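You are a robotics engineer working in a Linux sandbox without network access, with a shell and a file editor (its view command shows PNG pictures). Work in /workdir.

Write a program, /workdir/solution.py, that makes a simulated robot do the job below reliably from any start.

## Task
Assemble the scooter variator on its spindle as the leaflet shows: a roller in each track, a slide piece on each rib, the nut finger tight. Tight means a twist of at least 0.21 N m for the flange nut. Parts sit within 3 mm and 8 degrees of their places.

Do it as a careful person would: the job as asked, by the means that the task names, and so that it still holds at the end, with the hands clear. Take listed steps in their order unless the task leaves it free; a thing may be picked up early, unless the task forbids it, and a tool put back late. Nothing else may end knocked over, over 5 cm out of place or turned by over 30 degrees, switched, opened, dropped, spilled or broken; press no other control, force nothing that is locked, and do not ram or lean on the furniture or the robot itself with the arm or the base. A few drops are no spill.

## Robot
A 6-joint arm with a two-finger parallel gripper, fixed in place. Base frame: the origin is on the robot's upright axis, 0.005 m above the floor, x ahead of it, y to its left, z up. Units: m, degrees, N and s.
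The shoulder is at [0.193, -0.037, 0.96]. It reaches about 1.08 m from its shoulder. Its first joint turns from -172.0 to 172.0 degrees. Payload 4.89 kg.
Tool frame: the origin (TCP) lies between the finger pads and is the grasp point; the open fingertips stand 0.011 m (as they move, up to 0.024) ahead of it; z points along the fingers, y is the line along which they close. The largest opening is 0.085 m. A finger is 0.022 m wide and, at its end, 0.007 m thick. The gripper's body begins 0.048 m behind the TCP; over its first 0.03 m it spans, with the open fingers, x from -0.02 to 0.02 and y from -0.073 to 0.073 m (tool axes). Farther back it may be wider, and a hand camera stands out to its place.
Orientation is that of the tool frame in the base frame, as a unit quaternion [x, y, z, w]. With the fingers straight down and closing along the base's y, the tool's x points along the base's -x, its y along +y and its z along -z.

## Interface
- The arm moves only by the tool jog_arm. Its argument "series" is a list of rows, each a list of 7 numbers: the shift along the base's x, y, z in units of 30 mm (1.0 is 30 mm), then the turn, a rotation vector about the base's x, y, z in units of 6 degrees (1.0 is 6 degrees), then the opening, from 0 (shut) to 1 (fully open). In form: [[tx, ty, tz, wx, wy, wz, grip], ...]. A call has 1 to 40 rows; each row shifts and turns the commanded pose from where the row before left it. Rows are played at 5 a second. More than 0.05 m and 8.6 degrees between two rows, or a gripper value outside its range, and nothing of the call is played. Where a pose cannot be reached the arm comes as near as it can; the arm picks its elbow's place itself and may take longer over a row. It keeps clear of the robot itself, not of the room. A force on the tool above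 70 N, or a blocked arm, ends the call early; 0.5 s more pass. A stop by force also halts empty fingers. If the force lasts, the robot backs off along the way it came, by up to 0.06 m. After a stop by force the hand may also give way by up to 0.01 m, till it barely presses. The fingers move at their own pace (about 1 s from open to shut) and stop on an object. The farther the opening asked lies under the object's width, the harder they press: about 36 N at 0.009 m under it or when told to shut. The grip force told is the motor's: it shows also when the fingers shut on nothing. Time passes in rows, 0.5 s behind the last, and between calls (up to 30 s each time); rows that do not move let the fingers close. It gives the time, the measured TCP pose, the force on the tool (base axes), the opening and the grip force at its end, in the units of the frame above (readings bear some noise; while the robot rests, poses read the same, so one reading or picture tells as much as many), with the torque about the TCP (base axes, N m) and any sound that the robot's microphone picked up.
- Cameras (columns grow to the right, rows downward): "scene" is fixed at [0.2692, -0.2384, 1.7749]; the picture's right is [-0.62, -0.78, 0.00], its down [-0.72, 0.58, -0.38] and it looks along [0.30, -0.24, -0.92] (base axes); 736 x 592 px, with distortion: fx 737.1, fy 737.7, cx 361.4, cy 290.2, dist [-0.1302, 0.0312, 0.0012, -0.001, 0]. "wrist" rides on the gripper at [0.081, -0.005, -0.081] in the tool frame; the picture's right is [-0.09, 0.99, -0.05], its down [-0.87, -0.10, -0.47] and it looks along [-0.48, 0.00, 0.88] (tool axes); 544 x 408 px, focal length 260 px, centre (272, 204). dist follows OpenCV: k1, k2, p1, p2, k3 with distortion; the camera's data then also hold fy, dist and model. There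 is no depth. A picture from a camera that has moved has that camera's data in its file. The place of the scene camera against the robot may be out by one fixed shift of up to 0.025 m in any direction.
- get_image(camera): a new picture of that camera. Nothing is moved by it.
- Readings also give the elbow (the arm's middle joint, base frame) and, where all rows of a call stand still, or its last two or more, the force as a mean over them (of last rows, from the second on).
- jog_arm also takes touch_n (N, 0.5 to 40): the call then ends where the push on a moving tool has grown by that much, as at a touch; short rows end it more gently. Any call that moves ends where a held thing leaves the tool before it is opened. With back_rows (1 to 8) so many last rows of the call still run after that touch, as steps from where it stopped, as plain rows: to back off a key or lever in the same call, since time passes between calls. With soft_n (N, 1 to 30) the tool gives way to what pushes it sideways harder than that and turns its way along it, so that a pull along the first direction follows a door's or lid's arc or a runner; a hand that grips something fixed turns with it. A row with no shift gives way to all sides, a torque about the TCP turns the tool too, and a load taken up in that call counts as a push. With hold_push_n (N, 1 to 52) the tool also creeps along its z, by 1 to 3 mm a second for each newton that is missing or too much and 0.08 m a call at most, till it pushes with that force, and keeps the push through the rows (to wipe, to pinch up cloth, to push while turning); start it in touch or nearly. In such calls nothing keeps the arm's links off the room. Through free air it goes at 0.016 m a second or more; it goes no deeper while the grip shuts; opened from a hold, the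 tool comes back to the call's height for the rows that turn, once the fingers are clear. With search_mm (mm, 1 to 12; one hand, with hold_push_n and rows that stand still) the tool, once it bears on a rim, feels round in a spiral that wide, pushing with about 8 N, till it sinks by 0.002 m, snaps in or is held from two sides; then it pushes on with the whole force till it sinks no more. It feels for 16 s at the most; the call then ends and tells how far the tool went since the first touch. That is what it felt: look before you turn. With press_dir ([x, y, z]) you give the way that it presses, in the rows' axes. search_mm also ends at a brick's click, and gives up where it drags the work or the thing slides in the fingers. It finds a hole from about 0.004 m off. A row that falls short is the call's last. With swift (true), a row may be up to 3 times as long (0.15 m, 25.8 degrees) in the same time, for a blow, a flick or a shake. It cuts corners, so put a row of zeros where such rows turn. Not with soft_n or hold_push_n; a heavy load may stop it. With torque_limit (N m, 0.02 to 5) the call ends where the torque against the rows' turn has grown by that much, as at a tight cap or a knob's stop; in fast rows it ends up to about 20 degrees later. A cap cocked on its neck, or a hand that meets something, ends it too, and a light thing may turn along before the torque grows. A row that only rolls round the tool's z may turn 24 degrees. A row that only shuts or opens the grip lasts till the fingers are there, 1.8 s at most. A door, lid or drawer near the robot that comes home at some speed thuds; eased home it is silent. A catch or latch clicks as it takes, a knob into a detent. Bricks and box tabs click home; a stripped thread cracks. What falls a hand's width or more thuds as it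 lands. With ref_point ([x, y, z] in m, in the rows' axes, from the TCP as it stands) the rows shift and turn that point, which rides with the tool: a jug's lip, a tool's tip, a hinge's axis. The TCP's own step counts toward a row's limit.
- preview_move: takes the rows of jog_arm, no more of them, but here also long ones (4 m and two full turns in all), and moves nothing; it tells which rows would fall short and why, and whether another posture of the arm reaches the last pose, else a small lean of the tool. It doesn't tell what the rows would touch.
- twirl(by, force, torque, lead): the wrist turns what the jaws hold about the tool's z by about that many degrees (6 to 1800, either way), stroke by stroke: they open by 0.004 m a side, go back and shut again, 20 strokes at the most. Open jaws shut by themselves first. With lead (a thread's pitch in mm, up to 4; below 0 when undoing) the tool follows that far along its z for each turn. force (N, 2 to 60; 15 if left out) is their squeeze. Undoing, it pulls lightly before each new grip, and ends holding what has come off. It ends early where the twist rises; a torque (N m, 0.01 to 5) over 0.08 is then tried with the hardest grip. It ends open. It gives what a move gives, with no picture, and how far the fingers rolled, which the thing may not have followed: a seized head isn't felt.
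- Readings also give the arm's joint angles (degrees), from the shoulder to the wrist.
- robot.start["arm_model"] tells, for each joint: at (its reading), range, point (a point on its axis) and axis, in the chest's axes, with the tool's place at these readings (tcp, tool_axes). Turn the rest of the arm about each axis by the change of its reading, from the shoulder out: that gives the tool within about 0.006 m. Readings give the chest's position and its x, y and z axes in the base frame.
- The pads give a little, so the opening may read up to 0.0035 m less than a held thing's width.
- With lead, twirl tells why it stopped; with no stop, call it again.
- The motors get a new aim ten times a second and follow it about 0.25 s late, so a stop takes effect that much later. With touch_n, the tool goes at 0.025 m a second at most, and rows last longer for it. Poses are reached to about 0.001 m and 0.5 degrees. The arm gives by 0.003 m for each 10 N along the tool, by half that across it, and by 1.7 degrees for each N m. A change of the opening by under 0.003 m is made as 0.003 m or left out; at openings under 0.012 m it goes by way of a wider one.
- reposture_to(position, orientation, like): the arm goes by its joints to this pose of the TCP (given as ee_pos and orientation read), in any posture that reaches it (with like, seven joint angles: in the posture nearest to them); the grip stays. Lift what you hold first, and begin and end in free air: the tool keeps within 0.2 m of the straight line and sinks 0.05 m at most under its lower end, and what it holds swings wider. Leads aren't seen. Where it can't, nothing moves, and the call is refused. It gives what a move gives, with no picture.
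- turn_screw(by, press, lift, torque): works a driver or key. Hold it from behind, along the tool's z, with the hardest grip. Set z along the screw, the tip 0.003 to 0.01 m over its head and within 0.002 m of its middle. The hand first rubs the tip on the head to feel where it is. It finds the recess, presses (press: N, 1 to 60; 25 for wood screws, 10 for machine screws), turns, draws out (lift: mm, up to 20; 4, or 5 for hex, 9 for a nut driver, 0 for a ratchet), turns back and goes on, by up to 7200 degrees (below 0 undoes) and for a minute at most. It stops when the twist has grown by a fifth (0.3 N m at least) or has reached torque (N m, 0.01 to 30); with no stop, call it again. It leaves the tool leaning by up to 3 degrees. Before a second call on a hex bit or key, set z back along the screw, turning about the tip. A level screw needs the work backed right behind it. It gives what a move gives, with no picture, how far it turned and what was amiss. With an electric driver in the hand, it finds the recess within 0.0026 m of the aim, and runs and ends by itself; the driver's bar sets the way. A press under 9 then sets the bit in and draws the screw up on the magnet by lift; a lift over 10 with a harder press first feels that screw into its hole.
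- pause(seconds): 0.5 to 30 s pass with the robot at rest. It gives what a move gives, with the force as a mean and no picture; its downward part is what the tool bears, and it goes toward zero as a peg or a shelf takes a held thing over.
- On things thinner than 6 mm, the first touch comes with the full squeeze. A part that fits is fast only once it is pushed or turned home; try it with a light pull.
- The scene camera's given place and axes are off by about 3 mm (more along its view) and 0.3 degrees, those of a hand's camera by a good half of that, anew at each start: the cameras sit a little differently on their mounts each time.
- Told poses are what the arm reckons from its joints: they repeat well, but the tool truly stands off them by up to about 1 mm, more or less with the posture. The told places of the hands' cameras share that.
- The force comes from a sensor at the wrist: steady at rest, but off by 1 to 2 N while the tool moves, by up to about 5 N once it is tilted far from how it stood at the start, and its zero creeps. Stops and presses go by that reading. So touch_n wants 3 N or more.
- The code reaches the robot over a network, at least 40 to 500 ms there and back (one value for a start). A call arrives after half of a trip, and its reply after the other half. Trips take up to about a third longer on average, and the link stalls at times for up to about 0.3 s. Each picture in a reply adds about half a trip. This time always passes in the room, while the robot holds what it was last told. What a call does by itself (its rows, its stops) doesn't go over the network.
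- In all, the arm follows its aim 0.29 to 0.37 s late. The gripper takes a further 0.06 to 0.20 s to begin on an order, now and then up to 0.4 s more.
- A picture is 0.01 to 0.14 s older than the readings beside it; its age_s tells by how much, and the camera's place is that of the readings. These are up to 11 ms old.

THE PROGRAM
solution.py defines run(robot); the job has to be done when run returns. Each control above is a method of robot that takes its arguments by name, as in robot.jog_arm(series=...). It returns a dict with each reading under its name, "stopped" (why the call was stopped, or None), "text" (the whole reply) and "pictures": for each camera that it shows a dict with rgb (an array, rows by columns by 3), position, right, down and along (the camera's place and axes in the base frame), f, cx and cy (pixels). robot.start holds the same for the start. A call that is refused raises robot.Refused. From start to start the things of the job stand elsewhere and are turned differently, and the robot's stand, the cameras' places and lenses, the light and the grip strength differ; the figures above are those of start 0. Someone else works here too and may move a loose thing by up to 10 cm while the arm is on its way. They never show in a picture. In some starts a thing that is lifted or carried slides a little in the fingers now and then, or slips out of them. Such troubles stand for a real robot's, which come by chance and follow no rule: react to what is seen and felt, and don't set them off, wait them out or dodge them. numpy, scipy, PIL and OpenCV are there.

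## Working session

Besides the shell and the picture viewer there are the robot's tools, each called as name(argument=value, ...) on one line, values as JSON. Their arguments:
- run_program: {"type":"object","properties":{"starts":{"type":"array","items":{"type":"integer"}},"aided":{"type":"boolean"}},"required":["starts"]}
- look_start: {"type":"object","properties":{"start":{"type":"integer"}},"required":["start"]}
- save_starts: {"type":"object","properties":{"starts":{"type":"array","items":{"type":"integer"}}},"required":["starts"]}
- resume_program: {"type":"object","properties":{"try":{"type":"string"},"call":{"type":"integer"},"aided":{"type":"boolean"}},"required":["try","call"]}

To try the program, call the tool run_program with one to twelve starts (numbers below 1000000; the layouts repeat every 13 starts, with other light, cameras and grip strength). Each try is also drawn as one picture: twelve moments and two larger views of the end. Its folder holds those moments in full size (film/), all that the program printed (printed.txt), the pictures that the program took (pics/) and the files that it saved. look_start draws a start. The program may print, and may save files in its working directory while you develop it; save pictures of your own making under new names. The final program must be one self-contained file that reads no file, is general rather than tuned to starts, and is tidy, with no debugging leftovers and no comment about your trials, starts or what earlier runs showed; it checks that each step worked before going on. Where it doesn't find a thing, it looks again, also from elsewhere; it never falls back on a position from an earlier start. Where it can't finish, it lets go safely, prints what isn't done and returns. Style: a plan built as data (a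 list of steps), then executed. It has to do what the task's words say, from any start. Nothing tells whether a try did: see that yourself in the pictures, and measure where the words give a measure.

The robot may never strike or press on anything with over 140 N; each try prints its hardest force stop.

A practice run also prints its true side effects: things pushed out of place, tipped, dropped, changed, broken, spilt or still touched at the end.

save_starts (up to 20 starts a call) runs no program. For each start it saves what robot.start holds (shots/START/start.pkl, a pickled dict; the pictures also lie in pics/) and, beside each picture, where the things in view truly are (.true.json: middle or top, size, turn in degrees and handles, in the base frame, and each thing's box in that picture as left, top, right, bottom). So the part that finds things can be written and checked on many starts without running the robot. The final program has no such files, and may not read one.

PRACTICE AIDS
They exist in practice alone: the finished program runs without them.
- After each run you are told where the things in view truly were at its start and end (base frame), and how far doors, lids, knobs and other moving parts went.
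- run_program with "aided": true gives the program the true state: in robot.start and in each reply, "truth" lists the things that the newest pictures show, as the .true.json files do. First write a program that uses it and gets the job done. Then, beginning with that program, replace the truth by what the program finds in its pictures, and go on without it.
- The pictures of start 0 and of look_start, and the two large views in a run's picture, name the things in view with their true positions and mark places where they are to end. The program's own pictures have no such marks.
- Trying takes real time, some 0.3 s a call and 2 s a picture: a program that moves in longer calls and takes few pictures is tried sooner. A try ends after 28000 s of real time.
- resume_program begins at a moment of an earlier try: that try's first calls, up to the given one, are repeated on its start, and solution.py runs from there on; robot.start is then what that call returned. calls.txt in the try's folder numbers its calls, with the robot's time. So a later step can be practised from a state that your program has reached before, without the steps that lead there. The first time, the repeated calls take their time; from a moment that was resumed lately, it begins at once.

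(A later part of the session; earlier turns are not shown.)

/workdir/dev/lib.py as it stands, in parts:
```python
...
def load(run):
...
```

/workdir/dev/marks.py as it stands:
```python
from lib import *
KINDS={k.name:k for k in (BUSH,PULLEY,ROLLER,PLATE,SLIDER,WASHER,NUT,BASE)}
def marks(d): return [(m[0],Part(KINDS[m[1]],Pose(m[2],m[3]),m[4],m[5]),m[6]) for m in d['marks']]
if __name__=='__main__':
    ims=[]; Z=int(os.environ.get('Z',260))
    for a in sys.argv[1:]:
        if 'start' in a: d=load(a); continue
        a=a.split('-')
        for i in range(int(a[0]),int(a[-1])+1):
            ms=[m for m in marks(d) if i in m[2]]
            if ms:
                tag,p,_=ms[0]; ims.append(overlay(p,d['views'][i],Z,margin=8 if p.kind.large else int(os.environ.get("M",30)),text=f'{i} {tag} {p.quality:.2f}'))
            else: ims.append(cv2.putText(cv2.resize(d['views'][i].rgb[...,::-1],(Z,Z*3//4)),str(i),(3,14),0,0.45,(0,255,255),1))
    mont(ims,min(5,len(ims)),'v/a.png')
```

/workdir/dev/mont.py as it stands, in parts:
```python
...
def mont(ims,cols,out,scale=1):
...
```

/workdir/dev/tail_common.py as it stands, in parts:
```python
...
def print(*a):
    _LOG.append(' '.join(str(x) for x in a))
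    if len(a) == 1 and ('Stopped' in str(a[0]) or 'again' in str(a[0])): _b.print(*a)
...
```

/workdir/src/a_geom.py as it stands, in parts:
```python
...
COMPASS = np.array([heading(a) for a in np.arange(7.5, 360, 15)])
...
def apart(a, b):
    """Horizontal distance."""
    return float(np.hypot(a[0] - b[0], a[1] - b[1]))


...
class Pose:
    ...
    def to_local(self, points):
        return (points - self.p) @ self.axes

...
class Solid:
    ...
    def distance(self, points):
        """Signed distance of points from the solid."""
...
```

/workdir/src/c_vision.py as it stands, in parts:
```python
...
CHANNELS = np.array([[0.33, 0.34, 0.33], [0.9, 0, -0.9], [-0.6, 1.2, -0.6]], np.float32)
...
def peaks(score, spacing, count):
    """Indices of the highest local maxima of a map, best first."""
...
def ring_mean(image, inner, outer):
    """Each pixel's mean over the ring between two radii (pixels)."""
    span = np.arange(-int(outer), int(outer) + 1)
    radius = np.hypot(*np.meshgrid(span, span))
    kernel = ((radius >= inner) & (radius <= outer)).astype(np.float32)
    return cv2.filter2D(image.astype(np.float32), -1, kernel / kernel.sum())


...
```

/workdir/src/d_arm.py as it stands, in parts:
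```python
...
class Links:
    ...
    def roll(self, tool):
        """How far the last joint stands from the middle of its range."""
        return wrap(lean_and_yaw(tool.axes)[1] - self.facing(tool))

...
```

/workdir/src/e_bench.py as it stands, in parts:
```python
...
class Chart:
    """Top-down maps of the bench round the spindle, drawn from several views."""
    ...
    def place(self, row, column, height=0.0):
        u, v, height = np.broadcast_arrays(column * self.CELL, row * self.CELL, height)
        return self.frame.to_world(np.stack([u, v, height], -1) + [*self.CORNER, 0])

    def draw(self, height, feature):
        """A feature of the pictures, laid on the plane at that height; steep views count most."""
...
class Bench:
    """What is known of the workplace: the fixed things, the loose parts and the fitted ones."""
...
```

```bash
cd /workdir && cat src/a_geom.py src/d_arm.py; cat dev/tail_common.py dev/tail_drop.py
```

```text
"""Assembles the scooter variator on its spindle, in the leaflet's order.

Lengths are millimetres and angles degrees, in the robot's base frame. Each part has an
edge model at nominal size; poses, the common scale, all heights and the hand camera's
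mounting error are measured anew by fitting those models to pictures.
"""
import itertools
from collections import Counter
from contextlib import suppress
from dataclasses import dataclass, replace
from functools import partial

import cv2
import numpy as np
from scipy.optimize import linprog
from scipy.spatial.transform import Rotation

EX, EY, UP = np.eye(3)


class Failed(Exception):
    """A step cannot be finished."""


# ------------------------------------------------------------------ geometry

def unit(v):
    return v / np.maximum(np.linalg.norm(v, axis=-1, keepdims=True), 1e-9)


def wrap(angle, period=360.0):
    return (angle + period / 2) % period - period / 2


def heading(angle):
    return np.array([np.cos(np.radians(angle)), np.sin(np.radians(angle)), 0.0])


COMPASS = np.array([heading(a) for a in np.arange(7.5, 360, 15)])


def bearing(v):
    return float(np.degrees(np.arctan2(v[1], v[0])))


def apart(a, b):
    """Horizontal distance."""
    return float(np.hypot(a[0] - b[0], a[1] - b[1]))


def angle_between(a, b):
    return float(np.degrees(np.arctan2(np.linalg.norm(np.cross(a, b)), a @ b)))


def turn(rotvec):
    return cv2.Rodrigues(np.radians(np.asarray(rotvec, float)))[0]


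def rotvec_of(matrix):
    return Rotation.from_matrix(matrix).as_rotvec(degrees=True)


def swing(a, b):
    """The shortest rotation that takes direction a to direction b."""
    return turn(unit(np.cross(a, b)) * angle_between(a, b))


def downward(yaw):
    """Tool axes with the fingers down and the hand camera looking toward the bearing yaw."""
    return turn(UP * yaw) @ np.diag([-1.0, 1.0, -1.0])


def lean_and_yaw(axes):
    """Splits tool axes so that axes = turn(lean) @ downward(yaw)."""
    lean = swing(-UP, axes[:, 2])
    return rotvec_of(lean), bearing(-lean.T @ axes[:, 0])


class Pose:
    def __init__(self, p, axes=None):
        self.p = np.array(p, float)
        self.axes = np.eye(3) if axes is None else axes

    def __matmul__(self, other):
        return Pose(self.to_world(other.p), self.axes @ other.axes)

    def inverse(self):
        return Pose(-self.p @ self.axes, self.axes.T)

    def to_world(self, points):
        return np.asarray(points) @ self.axes.T + self.p

    def to_local(self, points):
        return (points - self.p) @ self.axes

    def shifted(self, by):
        return Pose(self.p + by, self.axes)

    @property
    def yaw(self):
        return bearing(self.axes[:, 0])

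    @property
    def tilt(self):
        return angle_between(self.axes[:, 2], UP)


@dataclass
class Solid:
    """A prism with a rounded rectangular section, standing on its pose's origin."""
    pose: Pose
    height: float
    radius: float = 0.0
    half: tuple = (0.0, 0.0)
    bore: float = -np.inf

    def placed(self, pose, scale):
        return Solid(pose @ Pose(self.pose.p * scale, self.pose.axes), self.height * scale,
                     self.radius * scale, (self.half[0] * scale, self.half[1] * scale), self.bore * scale)

    def rims(self):
        """Points round its lower and upper rim."""
        section = COMPASS * self.radius + np.sign(COMPASS) * [*self.half, 0]
        return self.pose.to_world(np.vstack([section, section + UP * self.height]))

    def distance(self, points):
        """Signed distance of points from the solid."""
        def outside(a, b):
            return np.hypot(np.maximum(a, 0), np.maximum(b, 0)) + np.minimum(np.maximum(a, b), 0)

        q = self.pose.to_local(points)
        section = outside(abs(q[..., 0]) - self.half[0], abs(q[..., 1]) - self.half[1])
        return outside(np.maximum(section - self.radius, self.bore - section),
                       abs(q[..., 2] - self.height / 2) - self.height / 2)


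def cylinder(radius, low, high, at=(0, 0), bore=-np.inf):
    return Solid(Pose([at[0], at[1], low]), high - low, radius, bore=bore)


def clearance(points, solids, enough=30.0):
    """The least distance between the points and the solids, capped at enough."""
    centre = points.mean(0)
    spread = np.linalg.norm(points - centre, axis=1).max()
    least = enough
    for solid in solids:
        if solid.distance(centre) - spread < least:
            least = min(least, solid.distance(points).min())
    return float(least)



# ------------------------------------------------------------------ the arm

ROW_SHIFT, ROW_TURN = 30.0, 6.0       # the units of a row
MAX_ROWS, MAX_ROLL = 40, 168.0


class Links:
    """What the arm can reach, from the joint model given at the start."""

    def __init__(self, start):
        model = start["arm_model"]
        point, axis = np.array(model["point"]) * 1000, np.array(model["axis"])
        self.shoulder = point[0] + np.array(start["chest position"]) * 1000
        self.length = sum(np.linalg.norm(np.cross(point[b] - point[a], axis[1])) for a, b in ((1, 3), (3, 4)))
        self.aside = (point[6] - point[0]) @ axis[1]
        self.wrist = abs((point[6] - point[5]) @ axis[5])
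        self.hand = (np.array(model["tcp"]) * 1000 - point[5]) @ axis[6]

    def facing(self, tool):
        """The first joint's angle."""
        centre = tool.p - self.hand * tool.axes[:, 2] - self.shoulder
        return bearing(centre) - np.degrees(np.arcsin(min(1, self.aside / np.hypot(*centre[:2]))))

    def roll(self, tool):
        """How far the last joint stands from the middle of its range."""
        return wrap(lean_and_yaw(tool.axes)[1] - self.facing(tool))

    def wrist_joints(self, tool):
        """The centres of the three wrist joints, from the hand to the forearm."""
        z, side = tool.axes[:, 2], heading(self.facing(tool) + 90)
        return tool.p - np.cumsum([self.hand * z, self.wrist * unit(np.cross(z, side)), self.aside * side], 0)

    def wrist_points(self, tool):
        """Points along the axes of the wrist's housings."""
        joints = self.wrist_joints(tool)
        ways = unit(np.diff(joints, axis=0, prepend=[tool.p]))
        return np.vstack([joints + 18 * ways, joints - 45 * ways])

    def slack(self, tool):
        """How much farther the arm could stretch."""
        return self.length - np.linalg.norm(self.wrist_joints(tool)[-1] - self.shoulder)

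    def reaches(self, tool):
        return self.slack(tool) > 8 and abs(self.roll(tool)) < MAX_ROLL

    def nearest(self, tool):
        """The pose, drawn toward the robot and turned until it is within reach."""
        while self.slack(tool) < 10 and apart(tool.p, self.shoulder) > 300:
            tool = tool.shifted(3 * heading(bearing(self.shoulder - tool.p)))
        roll = self.roll(tool)
        return Pose(tool.p, tool.axes @ turn(UP * (roll - np.clip(roll, -MAX_ROLL, MAX_ROLL))))


class Arm:
    """The arm with its gripper and its hand camera."""

    def __init__(self, robot):
        self.robot, self.links = robot, Links(robot.start)
        self.reading = robot.start
        self.aim, self.asked_opening, self.trail = self.pose, FULL_OPENING, []
        self.told_mount = self.pose.inverse() @ camera_pose(robot.start["pictures"]["wrist"])
        self.mount = self.told_mount.shifted(0)

    @property
    def pose(self):
        return Pose(np.array(self.reading["ee_pos"]) * 1000,
                    Rotation.from_quat(self.reading["orientation"]).as_matrix())

    @property
    def opening(self):
        return float(np.clip(self.reading["opening"] * 1000, 0, FULL_OPENING))

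    @property
    def holds(self):
        """Whether something keeps the fingers from closing as far as they were asked to."""
        return self.opening > self.asked_opening + 1.8

    def call(self, control, aim=None, **arguments):
        """Runs one of the robot's controls; returns why it stopped early, if it did.

        The arm lands with some scatter round the commanded pose, so each reading corrects
        what is known of that pose only in part.
        """
        self.reading = getattr(self.robot, control)(**arguments)
        self.aim = self.pose
        if aim is not None and not self.reading["stopped"]:
            shift, twist = self.aim.p - aim.p, rotvec_of(self.aim.axes @ aim.axes.T)
            if np.linalg.norm(shift) < 1.5 and np.linalg.norm(twist) < 1:
                self.aim = Pose(aim.p + 0.3 * shift, turn(0.3 * twist) @ aim.axes)
        return self.reading["stopped"]

    def _row(self, shift=(0, 0, 0), rotvec=(0, 0, 0)):
        return [*(float(s / ROW_SHIFT) for s in shift), *(float(r / ROW_TURN) for r in rotvec),
                float(np.clip(self.asked_opening / FULL_OPENING, 0, 1))]

    def way(self, start, goal, pace):
        """Poses a row apart along a straight line, with the hand turning the way that its last joint allows."""
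        (lean, yaw), (end_lean, _) = lean_and_yaw(start.axes), lean_and_yaw(goal.axes)
        links = self.links
        spin = wrap(links.facing(goal) - links.facing(start)) + links.roll(goal) - links.roll(start)
        count = 1 + int(max(np.linalg.norm(goal.p - start.p) / pace,
                            (abs(spin) + np.linalg.norm(end_lean - lean)) / min(pace, 8.4)))
        poses = [Pose(start.p + (goal.p - start.p) * t,
                      turn(lean + (end_lean - lean) * t) @ downward(yaw + spin * t))
                 for t in np.linspace(0, 1, count + 1)]
        poses[1:-1] = [pose if links.slack(pose) > 4 else links.nearest(pose) for pose in poses[1:-1]]
        return poses

    def move(self, *goals, opening=None, pace=40.0, rest=0, **limits):
        """Moves through the goals at pace millimetres or degrees a row; returns why it stopped early."""
        if opening is not None:
            self.asked_opening = opening
        poses = [self.aim]
        for goal in goals:
            poses += self.way(poses[-1], goal, pace)[1:]
        poses += poses[-1:] * rest
        self.trail = poses
        for first in range(0, len(poses) - 1, MAX_ROWS):
            leg = poses[first:first + MAX_ROWS + 1]
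            rows = [self._row(b.p - a.p, rotvec_of(b.axes @ a.axes.T)) for a, b in zip(leg, leg[1:])]
            stopped = self.call("jog_arm", leg[-1], series=rows, **limits)
            if stopped:
                return stopped
        return None

    def back_off(self):
        """Goes back a few rows along the way it came."""
        here = np.argmin([np.linalg.norm(pose.p - self.aim.p) + 100 * np.linalg.norm(pose.axes - self.aim.axes)
                          for pose in self.trail])
        self.move(*self.trail[max(here - 4, 0):max(here, 1)][::-1], pace=15)

    def lower(self, height, force=4.0, pace=2.5):
        """Sinks to that height, or until the hand or its load touches; returns the way left."""
        self.move(self.aim.shifted(UP * (height - self.aim.p[2])), pace=pace, touch_n=force)
        return float(self.pose.p[2] - height)

    def rise(self, by, pace=12.0):
        straight = self.aim.shifted(UP * min(by, 20))
        return self.move(straight, self.links.nearest(self.aim.shifted(UP * by)), pace=pace)

    def settle(self, goal, within):
        """Comes down to the goal, anew until the TCP stands within so much of it along the tool's x and y."""
        self.move(goal, pace=6)
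        for attempt in range(10):
            if np.all(abs(goal.to_local(self.pose.p)[:2]) < np.add(within, 0.015 * attempt)):
                break
            self.move(goal.shifted(UP * 2), goal, pace=3)
        _SETTLE.append(attempt)  #DBG

    def grip(self, opening):
        self.move(opening=opening, rest=2)

    def twirl(self, torque, pitch):
        """Screws in what the fingers hold, for some strokes; returns why it stopped. It ends open."""
        stopped = self.call("twirl", by=1800, torque=torque, lead=pitch)
        self.asked_opening = self.opening
        return stopped

    def look(self):
        picture = self.robot.get_image(camera="wrist")["pictures"]["wrist"]
        seen_from = camera_pose(picture) @ self.told_mount.inverse()
        tool = Pose(0.7 * self.pose.p + 0.3 * seen_from.p, seen_from.axes)
        return View(picture, tool, self.mount, self.opening)


# ---------------------------------------------------------------- DEV ONLY
import pickle as _pickle, time as _time, traceback as _tb
np.set_printoptions(suppress=True, linewidth=170, precision=2)
VIEWS = []
_look = Arm.look
def _logged_look(self):
    v = _look(self); v.index = len(VIEWS)
    VIEWS.append(dict(rgb=cv2.imencode('.png', v.rgb)[1], f=float(v.focal[0]), told=(v.told.p, v.told.axes), tool=(v.tool.p, v.tool.axes), opening=self.opening,
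                      mount=(self.mount.p, self.mount.axes), clock=self.reading['clock'], truth=self.reading.get('truth')))
    return v
Arm.look = _logged_look
def _dump(**extra):
    _pickle.dump(dict(views=VIEWS, **extra), open('views.pkl', 'wb'))
_JOB = []; MARKS = []; _SETTLE = []
def _mark(tag, part, views):
    MARKS.append((tag, part.kind.name, part.pose.p, part.pose.axes, part.scale, part.quality, [v.index for v in views]))
def _after_survey(job): pass
_run = run
import builtins as _b
_LOG = []
def print(*a):
    _LOG.append(' '.join(str(x) for x in a))
    if len(a) == 1 and ('Stopped' in str(a[0]) or 'again' in str(a[0])): _b.print(*a)
def run(robot):
    t = _time.time()
    try:
        _run(robot)
    except Exception:
        _LOG.append(_tb.format_exc()); _b.print(_tb.format_exc()[-300:])
    finally:
        job = _JOB[0]; b = job.bench.base if job.bench else None
        _dump(truth=robot.start.get('truth'), marks=MARKS, mount=(job.arm.mount.p, job.arm.mount.axes), **(dict(base=(b.pose.p, b.pose.axes, b.scale)) if b else {}))
        _LOG.append('real %.0f s, cpu %.0f s' % (_time.time() - t, _time.process_time()))
        open('log.txt', 'w').write('\n'.join(_LOG) + '\n')
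_ASIDE = [0] * 99
_call = Arm.call
_KEYS = set()
def _logged_call(self, control, aim=None, **a):
    r = _call(self, control, aim, **a)
    if not _KEYS: _KEYS.update(self.reading); _KEYS.update(['mean force', 'fingers rolled', 'strokes', 'truth', 'pictures'])
    for k in [k for k in set(self.reading) - _KEYS if not k.startswith(('stop', 'twirl'))]: print('   NOTE', k, str(self.reading[k])[:120], self.reading['clock'])
    if r and 'as much as was asked' not in r and control != 'twirl': print('   STOP', r[:110], self.reading['clock'])
    return r
Arm.call = _logged_call
_hover = Job.hover; _DROPPED = set(); _RNG = []
def _dropping_hover(self, seats, height):
    seat = _hover(self, seats, height); arm = self.arm
    if not _RNG: _RNG.append(np.random.default_rng(int(self.bench.scale * 1e6)))
    rng = _RNG[0]; n = len(self.bench.fitted)
    if n not in _DROPPED:
        _DROPPED.add(n)
        if rng.random() < DROP.get(self.hand.held.kind, 0):
            out = heading(bearing(seat.p - self.spindle.p) + rng.normal() * 35) * rng.choice([0, 4, 8, 14])
            arm.move(arm.aim.shifted(out + UP * 6)); 
            print('DROP again', self.hand.held.kind.name, out.round(), len(VIEWS))
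            asked = arm.asked_opening; arm.grip(arm.opening + 5); arm.grip(asked); self.hand.check_load()
    return seat
Job.hover = _dropping_hover
DROP = {BUSH: .25, PULLEY: .25, ROLLER: .4, PLATE: .4, SLIDER: .4, WASHER: .6, NUT: .7}
```

```bash
cd /workdir/dev && cat lib.py ed.py t_novel.py t_true.py t_stock.py st.sh
```

```text
import glob,sys,os,pickle,json,time
sys.path.insert(0,'/workdir')
exec(compile(''.join(open(f).read() for f in sorted(glob.glob('/workdir/src/*.py'))),'solution','exec'))
from dev.mont import mont
from dev.cam import start,truth
np.set_printoptions(suppress=True,linewidth=160,precision=2)
def overlay(parts,view,size=300,screens=(),margin=10,gamma=0.8,text=''):
    if not isinstance(parts,list): parts=[parts]
    u=view.project(parts[0].hull()); c=(u.min(0)+u.max(0))/2; h=max(np.ptp(u,axis=0))/2+margin; z=size/2/h
    im=cv2.warpAffine(np.ascontiguousarray(view.rgb[...,::-1]),np.array([[z,0,(h-c[0])*z],[0,z,(h-c[1])*z]]),(size,size),flags=cv2.INTER_CUBIC)
    im=(255*(im/255)**gamma).astype(np.uint8)
    for p in parts:
        for q in (visible_edges(p,view,screens)[1]-c+h)*z: cv2.circle(im,(int(round(q[0])),int(round(q[1]))),1 if size>=250 else 0,(0,0,255),-1)
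    cv2.putText(im,text,(3,14),0,0.45,(0,255,255),1)
    return im
def load(run):
    d=pickle.load(open(f'/workdir/runs/{run}/views.pkl','rb'))
    mount=Pose(*(d.get('mount') or d['views'][-1]['mount'])); vs=[]
    for x in d['views']:
        rgb=cv2.imdecode(x['rgb'],1); p,a=x['told']
        v=View(dict(rgb=rgb,f=x['f'],cx=272,cy=204,position=p/1000,right=a[:,0],down=a[:,1],along=a[:,2]),Pose(*x['tool']),mount,x['opening'])
        v.truth=x['truth']; v.clock=x['clock']; v.opening=x['opening']; v.index=len(vs); vs.append(v)
    d['views']=vs; d['mount']=mount
    if 'base' in d: d['base']=Part(BASE,Pose(*d['base'][:2]),d['base'][2])
    return d
SURVEYS={s:('007' if s in (3,8) else '008')+f'_start{s}' for s in range(13)}
def sub(f,a,b,n=None):
    f='/workdir/src/'+f+'.py'
    s=open(f).read(); assert a in s,(f,a)
    if n is None: assert s.count(a)==1,(f,a,s.count(a))
    open(f,'w').write(s.replace(a,b))
def between(f,a,b,new):
    f='/workdir/src/'+f+'.py'
    s=open(f).read(); i=s.index(a); j=s.index(b,i+1) if b else len(s)
    open(f,'w').write(s[:i]+new+s[j:])
from marks import *
ims=[]
args=sys.argv[1:]
def odd(c): return c.blobs(12, lambda rgb: np.log(rgb + 12) @ (CHANNELS.T * np.float32([1, 3, 3])), 8)
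for run,name,ix in zip(args[::3],args[1::3],args[2::3]):
    d=load(run); a,b=map(int,ix.split('-')); V=d['views'][a:b+1]
    t=next(x for v in V for x in v.truth if name in x['name']); c=np.array(t['centre'])*1000
    fr=Pose(d['base'].pose.p,turn(UP*d['base'].pose.yaw)); c0,c1=Chart(fr,d['views'][:6]),Chart(fr,V); o0,o1=odd(c0),odd(c1)
    n=np.minimum(np.linalg.norm(o1,axis=2),np.linalg.norm(o1-o0,axis=2))
    print(run,[(round(float(n[p]),2),round(apart(c1.place(*p),c))) for p in peaks(n,12,8)])
    ims.append(cv2.resize(np.uint8(c1.draw(12,lambda x:x)[::-1,:,::-1]),None,fx=.6,fy=.6)); ims.append(cv2.resize(cv2.cvtColor(np.uint8(np.clip(n[::-1]*400,0,255)),cv2.COLOR_GRAY2BGR),None,fx=.6,fy=.6))
mont(ims,4,'/workdir/v/a.png')
from marks import *
# t_true.py RUN name idx... : crops round the true place, with the best fit there
ims=[]; Z=int(os.environ.get('Z',220))
args=sys.argv[1:]
for run,name,ix in zip(args[::3],args[1::3],args[2::3]):
    d=load(run); a,b=map(int,ix.split('-')); V=d['views'][a:b+1]; k=next(k for n,k in KINDS.items() if name in n)
    t=next(x for v in V for x in v.truth if name in x['name']); c=np.array(t['centre'])*1000
    be=Bench(d['base'],d['views'][:10]); V=[v for v in V if v.shows(c)[0]]
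    p=be.recognise(k,c,V,6); print(run,be.frame.to_local(c),t['size'],'fit',p.centre()-c,'tilt %.0f q %.2f'%(p.pose.tilt,p.quality))
    for v in (V+V)[:6]: ims.append(overlay(p,v,Z,margin=12,text=f'{v.index} {rate(p,[v]):.2f}'))
mont(ims,6,'/workdir/v/a.png')
from lib import *
NAMES={'steel drive bush':BUSH,'sliding pulley':PULLEY,'green roller':ROLLER,'gold ramp plate':PLATE,'white slide piece':SLIDER,'black thrust washer':WASHER,'flange nut':NUT}
W=Counter(s.arguments[0] for s in PLAN if s.arguments)
for a in sys.argv[1:]:
    run=SURVEYS[int(a)] if a.isdigit() else a
    d=load(run); views=d['views'][:10]; t=time.time()
    b=Bench(d['base'],views)
    tr=truth(int(run.split('start')[1]))
    for n in (10,6):
        b.take_stock(views[:n],W)
        bad=[p for p in b.loose if min([apart(p.centre(),np.array(x['centre'])*1000) for x in tr if NAMES.get(x['name']) is p.kind]+[99])>5]
        print(run,n,len(b.loose),'minq %.2f'%min(p.quality for p in b.loose),[(p.kind.name[-6:],b.frame.to_local(p.centre()).round().astype(int).tolist(),round(float(p.quality),2)) for p in bad])
#!/bin/bash
# st.sh RUN : one-line summaries
for r in /workdir/runs/$1_start*; do echo "== $(basename $r): OK $(grep -c 'confirm OK' $r/log.txt) $(grep 'confirm OK' $r/log.txt | tail -1 | sed 's/.* t /t /') $(tail -1 $r/log.txt)"; grep -E "BAD|again|Stopped|LOST|SLID|STOP.*(force|block)|heard|set down|Error|tight way|not level|nudge" $r/log.txt | cut -c1-${W:-150} | head -${N:-14}; done
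```

```bash
cd /workdir/dev && cat > t_novel.py <<'EOF'
from marks import *
ims=[]
args=sys.argv[1:]
def tone(c): return ring_mean(c.draw(12, lambda rgb: np.log(rgb + 12) @ (CHANNELS.T * np.float32([1, 3, 3]))),0,6/c.CELL)
def odd(image,R=26/1.25,k=1):
    d=[np.linalg.norm(image-np.roll(image,np.int32(np.round(w[:2]*R)),(0,1)),axis=2) for w in COMPASS]
    return np.sort(d,0)[k]
for run,name,ix in zip(args[::3],args[1::3],args[2::3]):
    d=load(run); a,b=map(int,ix.split('-')); V=d['views'][a:b+1]
    t=next(x for v in V for x in v.truth if name in x['name']); c=np.array(t['centre'])*1000
    be=Bench(d['base'],d['views'][:10])
    fr=be.frame; c0,c1=Chart(fr,d['views'][:6]),Chart(fr,V); o0,o1=tone(c0),tone(c1)
    G=c1.place(*np.indices(c1.SIZE[::-1]),0)
    free=np.all([w.distance(G)>0 for w in be.walls],0)
    print(run,be.frame.to_local(c))
    for k in (1,4):
      for n in (odd(o1,k=k)*free,np.minimum(odd(o1,k=k),odd(o1-o0,k=k))*free):
        print('  ',k,[(round(float(n[p]),2),round(apart(c1.place(*p),c))) for p in peaks(n,14,12)])
    ims.append(cv2.resize(np.uint8(c1.draw(12,lambda x:x)[::-1,:,::-1]),None,fx=.6,fy=.6)); ims.append(cv2.resize(cv2.cvtColor(np.uint8(np.clip(n[::-1]*400,0,255)),cv2.COLOR_GRAY2BGR),None,fx=.6,fy=.6))
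mont(ims,4,'/workdir/v/a.png')
EOF
python t_novel.py 019_start27 bush 13-18 019_start29 bush 16-21 019_start30 bush 17-22 019_start26 nut 141-146
```

```text
019_start27 [70.5  33.84 13.38]
   1 [(4.11, 399), (3.43, 392), (3.1, 407), (2.61, 416), (2.49, 525), (2.34, 433), (2.12, 509), (2.05, 210), (1.99, 221), (1.95, 427), (1.92, 528), (1.77, 91)]
   1 [(4.11, 399), (3.43, 392), (2.03, 518), (2.0, 529), (1.56, 456), (1.55, 527), (1.51, 395), (1.45, 546), (1.44, 433), (1.41, 405), (1.32, 398), (1.27, 405)]
   4 [(5.07, 533), (4.83, 396), (4.82, 435), (4.78, 447), (4.77, 406), (4.76, 414), (4.75, 425), (4.54, 458), (4.33, 473), (4.09, 393), (3.02, 529), (2.6, 535)]
   4 [(4.95, 533), (4.74, 400), (3.21, 391), (3.02, 389), (2.87, 531), (2.6, 535), (2.58, 529), (2.56, 403), (2.56, 539), (2.54, 545), (2.51, 527), (2.41, 459)]
019_start29 [128.38   2.27  20.84]
   1 [(2.38, 500), (2.26, 199), (2.23, 175), (2.2, 100), (2.19, 548), (2.19, 204), (2.12, 394), (2.1, 480), (2.09, 498), (2.07, 48), (2.06, 501), (2.04, 219)]
   1 [(2.03, 487), (2.02, 500), (1.78, 543), (1.61, 541), (1.59, 300), (1.57, 293), (1.57, 301), (1.56, 497), (1.56, 503), (1.55, 294), (1.54, 477), (1.54, 293)]
   4 [(4.69, 549), (2.53, 502), (2.53, 501), (2.53, 477), (2.52, 539), (2.52, 295), (2.52, 529), (2.52, 452), (2.51, 539), (2.51, 476), (2.5, 300), (2.5, 429)]
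   4 [(2.5, 502), (2.35, 532), (2.3, 544), (2.3, 395), (2.25, 302), (2.23, 378), (2.23, 512), (2.22, 488), (2.22, 495), (2.21, 467), (2.2, 299), (2.2, 365)]
019_start30 [103.32 158.32  10.65]
   1 [(2.29, 22), (2.23, 200), (2.19, 331), (2.18, 339), (2.16, 237), (2.15, 553), (2.11, 596), (2.11, 206), (2.11, 597), (2.08, 555), (1.99, 447), (1.99, 465)]
   1 [(2.04, 332), (1.72, 459), (1.63, 555), (1.52, 344), (1.45, 465), (1.44, 555), (1.39, 327), (1.25, 444), (1.18, 373), (1.15, 587), (1.09, 601), (1.07, 71)]
   4 [(4.46, 559), (3.38, 567), (2.46, 585), (2.46, 569), (2.46, 578), (2.45, 560), (2.45, 552), (2.41, 451), (2.39, 430), (2.38, 530), (2.38, 606), (2.37, 599)]
   4 [(4.46, 559), (3.06, 561), (2.37, 577), (2.31, 585), (2.31, 572), (2.25, 564), (2.21, 332), (2.18, 345), (2.17, 557), (2.09, 560), (2.08, 372), (2.08, 334)]
019_start26 [ 74.29 141.88  12.06]
   1 [(4.85, 513), (4.75, 462), (4.22, 523), (4.2, 471), (4.09, 469), (3.99, 533), (3.81, 469), (3.43, 474), (2.95, 465), (2.91, 474), (2.55, 479), (2.24, 587)]
   1 [(4.2, 471), (4.09, 469), (3.99, 533), (3.81, 469), (3.43, 474), (2.01, 598), (1.89, 359), (1.75, 485), (1.63, 604), (1.57, 339), (1.55, 391), (1.53, 523)]
   4 [(4.87, 527), (4.87, 516), (4.79, 470), (4.78, 478), (4.77, 463), (4.76, 472), (4.74, 466), (4.68, 481), (4.49, 603), (4.46, 488), (4.44, 498), (4.38, 391)]
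   4 [(4.79, 470), (4.76, 472), (4.41, 529), (4.38, 391), (4.32, 603), (3.22, 473), (3.11, 467), (2.37, 345), (2.36, 625), (2.29, 614), (2.24, 610), (2.16, 400)]
```

View /workdir/v/a.png

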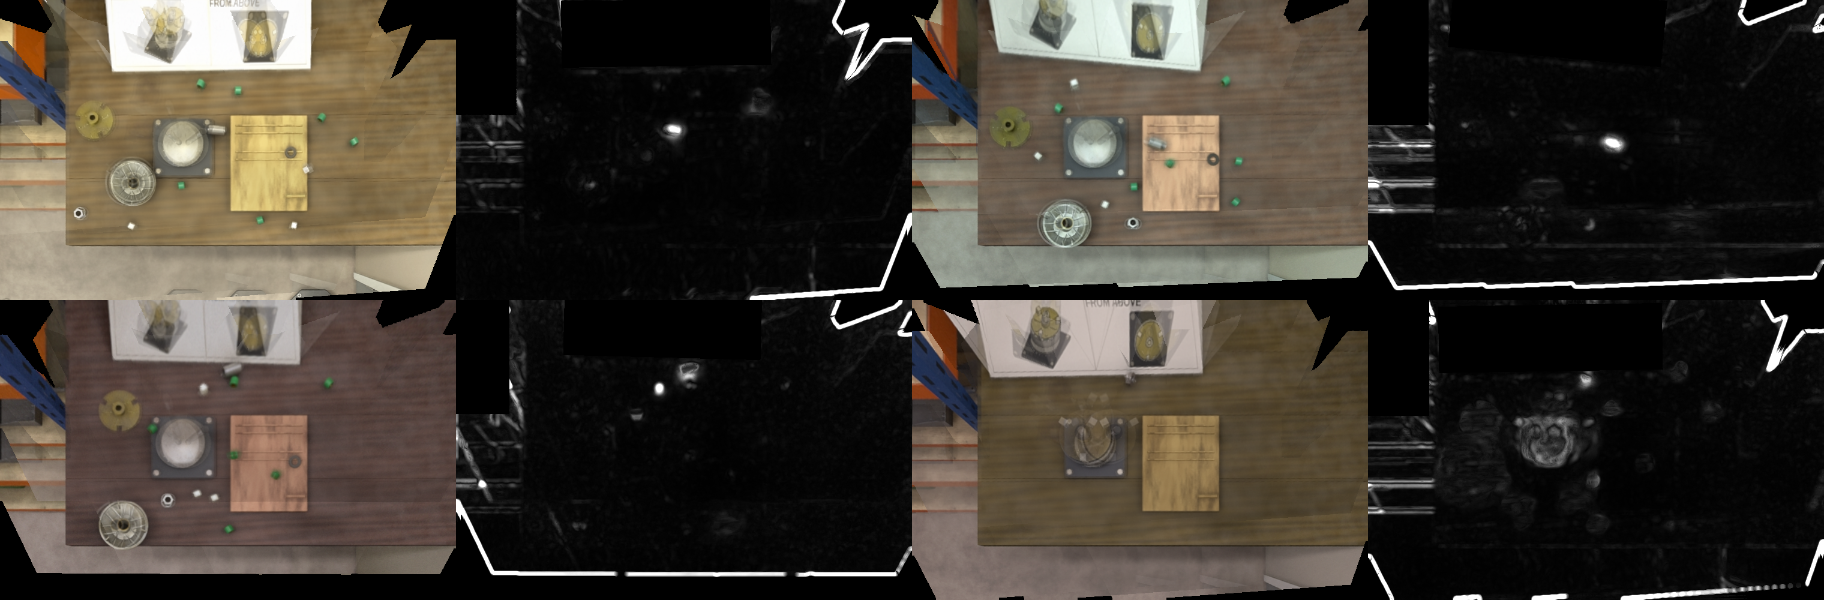

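```bash
cd /workdir && grep -H "LOST" runs/01[2-8]_*/log.txt | sed 's/runs\///; s/log.txt:LOST//' | cut -c1-150; echo; grep -h "again" runs/01[78]_*/log.txt | sed 's/[0-9]//' | sort | uniq -c | sort -rn; cat dev/marks.py | head -30
```

```text
012_start1/ stopped in row 5: the held thing left the tool; the commanded pose is now the measured one 172.8 [290.08  60.35  77.21]
012_start3/ stopped in row 4: the held thing left the tool; the commanded pose is now the measured one 727.0 [248.62 -28.07  63.83]
013_start11/ stopped in row 11: the held thing left the tool; the commanded pose is now the measured one 276.8 [118.   -74.12 123.73]
014_start5/ None 421.0 [ -58.14 -142.35   73.94]
014_start8/ stopped in row 5: the held thing left the tool; the commanded pose is now the measured one 480.5 [120.45 116.83  70.36]
017_start14/ stopped in row 5: the held thing left the tool; the commanded pose is now the measured one 322.3 [ -2.12 -90.66  79.35]
017_start17/ stopped in row 5: the held thing left the tool; the commanded pose is now the measured one 242.1 [272.13 106.64  80.09]
017_start19/ stopped in row 14: the held thing left the tool; the commanded pose is now the measured one 196.4 [-21.42 -45.35 124.85]
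017_start23/ stopped in row 6: the held thing left the tool; the commanded pose is now the measured one 150.8 [-97.29 -78.62 157.29]
017_start23/ stopped in row 18: the held thing left the tool; the commanded pose is now the measured one 292.9 [ 20.39 -40.61 124.79]
018_start13/ stopped in row 27: the held thing left the tool; the commanded pose is now the measured one 422.2 [-21.35  38.45 112.86]
018_start13/ stopped in row 11: the held thing left the tool; the commanded pose is now the measured one 753.3 [ 19.42 100.22  98.26]
018_start19/ stopped in row 5: the held thing left the tool; the commanded pose is now the measured one 333.9 [252.25 -96.38  79.93]
018_start22/ stopped in row 19: the held thing left the tool; the commanded pose is now the measured one 605.5 [  78.06 -112.69   78.93]
018_start23/ stopped in row 7: the held thing left the tool; the commanded pose is now the measured one 578.5 [-56.77   7.34 113.92]

      6 roller  into a track: the part slipped out of the fingers; trying again
      4 slide piece  onto a rib: the part did not go into its seat; trying again
      3 slide piece  onto a rib: the part slipped out of the fingers; trying again
      2 roller  into a track: the fingers did not close on the part as planned; trying again
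      1 sliding pulley over the bush: the part slipped out of the fingers; trying again
      1   search [.26 0.96 1.36] stopped in row 3: it sank and bears again, or is held from two sides; the commanded pose is now the measured one
      1   search [.13 0.14 1.23] stopped in row 3: it sank and bears again, or is held from two sides; the commanded pose is now the measured one
      1   search [.01 1.32 0.31] stopped in row 3: it sank and bears again, or is held from two sides; the commanded pose is now the measured one
      1   search [-.65 -0.09  0.66] stopped in row 3: it sank and bears again, or is held from two sides; the commanded pose is now the measured one
      1   search [-.56 -0.42  1.14] stopped in row 3: it sank and bears again, or is held from two sides; the commanded pose is now the measured one
      1   search [-.38 -0.78  0.33] stopped in row 3: it sank and bears again, or is held from two sides; the commanded pose is now the measured one
      1   search [-.14  0.24  0.87] stopped in row 3: it sank and bears again, or is held from two sides; the commanded pose is now the measured one
      1   search [-.09 -0.06  1.22] stopped in row 3: it sank and bears again, or is held from two sides; the commanded pose is now the measured one
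      1   search [ .19 -0.25  2.1 ] stopped in row 3: it sank and bears again, or is held from two sides; the commanded pose is now the measured one
      1    STOP stopped in row : it sank and bears again, or is held from two sides; the commanded pose is now the measured o 217.3
      1    STOP stopped in row : it sank and bears again, or is held from two sides; the commanded pose is now the measured o 182.5
      1    STOP stopped in row : it sank and bears again, or is held from two sides; the commanded pose is now the measured o 176.6
      1    STOP stopped in row : it sank and bears again, or is held from two sides; the commanded pose is now the measured o 172.8
      1    STOP stopped in row : it sank and bears again, or is held from two sides; the commanded pose is now the measured o 163.6
      1    STOP stopped in row : it sank and bears again, or is held from two sides; the commanded pose is now the measured o 144.3
      1    STOP stopped in row : it sank and bears again, or is held from two sides; the commanded pose is now the measured o 140.8
      1    STOP stopped in row : it sank and bears again, or is held from two sides; the commanded pose is now the measured o 127.8
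      1    STOP stopped in row : it sank and bears again, or is held from two sides; the commanded pose is now the measured o 123.2
from lib import *
KINDS={k.name:k for k in (BUSH,PULLEY,ROLLER,PLATE,SLIDER,WASHER,NUT,BASE)}
def marks(d): return [(m[0],Part(KINDS[m[1]],Pose(m[2],m[3]),m[4],m[5]),m[6]) for m in d['marks']]
if __name__=='__main__':
    ims=[]; Z=int(os.environ.get('Z',260))
    for a in sys.argv[1:]:
        if 'start' in a: d=load(a); continue
        a=a.split('-')
        for i in range(int(a[0]),int(a[-1])+1):
            ms=[m for m in marks(d) if i in m[2]]
            if ms:
                tag,p,_=ms[0]; ims.append(overlay(p,d['views'][i],Z,margin=8 if p.kind.large else int(os.environ.get("M",30)),text=f'{i} {tag} {p.quality:.2f}'))
            else: ims.append(cv2.putText(cv2.resize(d['views'][i].rgb[...,::-1],(Z,Z*3//4)),str(i),(3,14),0,0.45,(0,255,255),1))
    mont(ims,min(5,len(ims)),'v/a.png')
```

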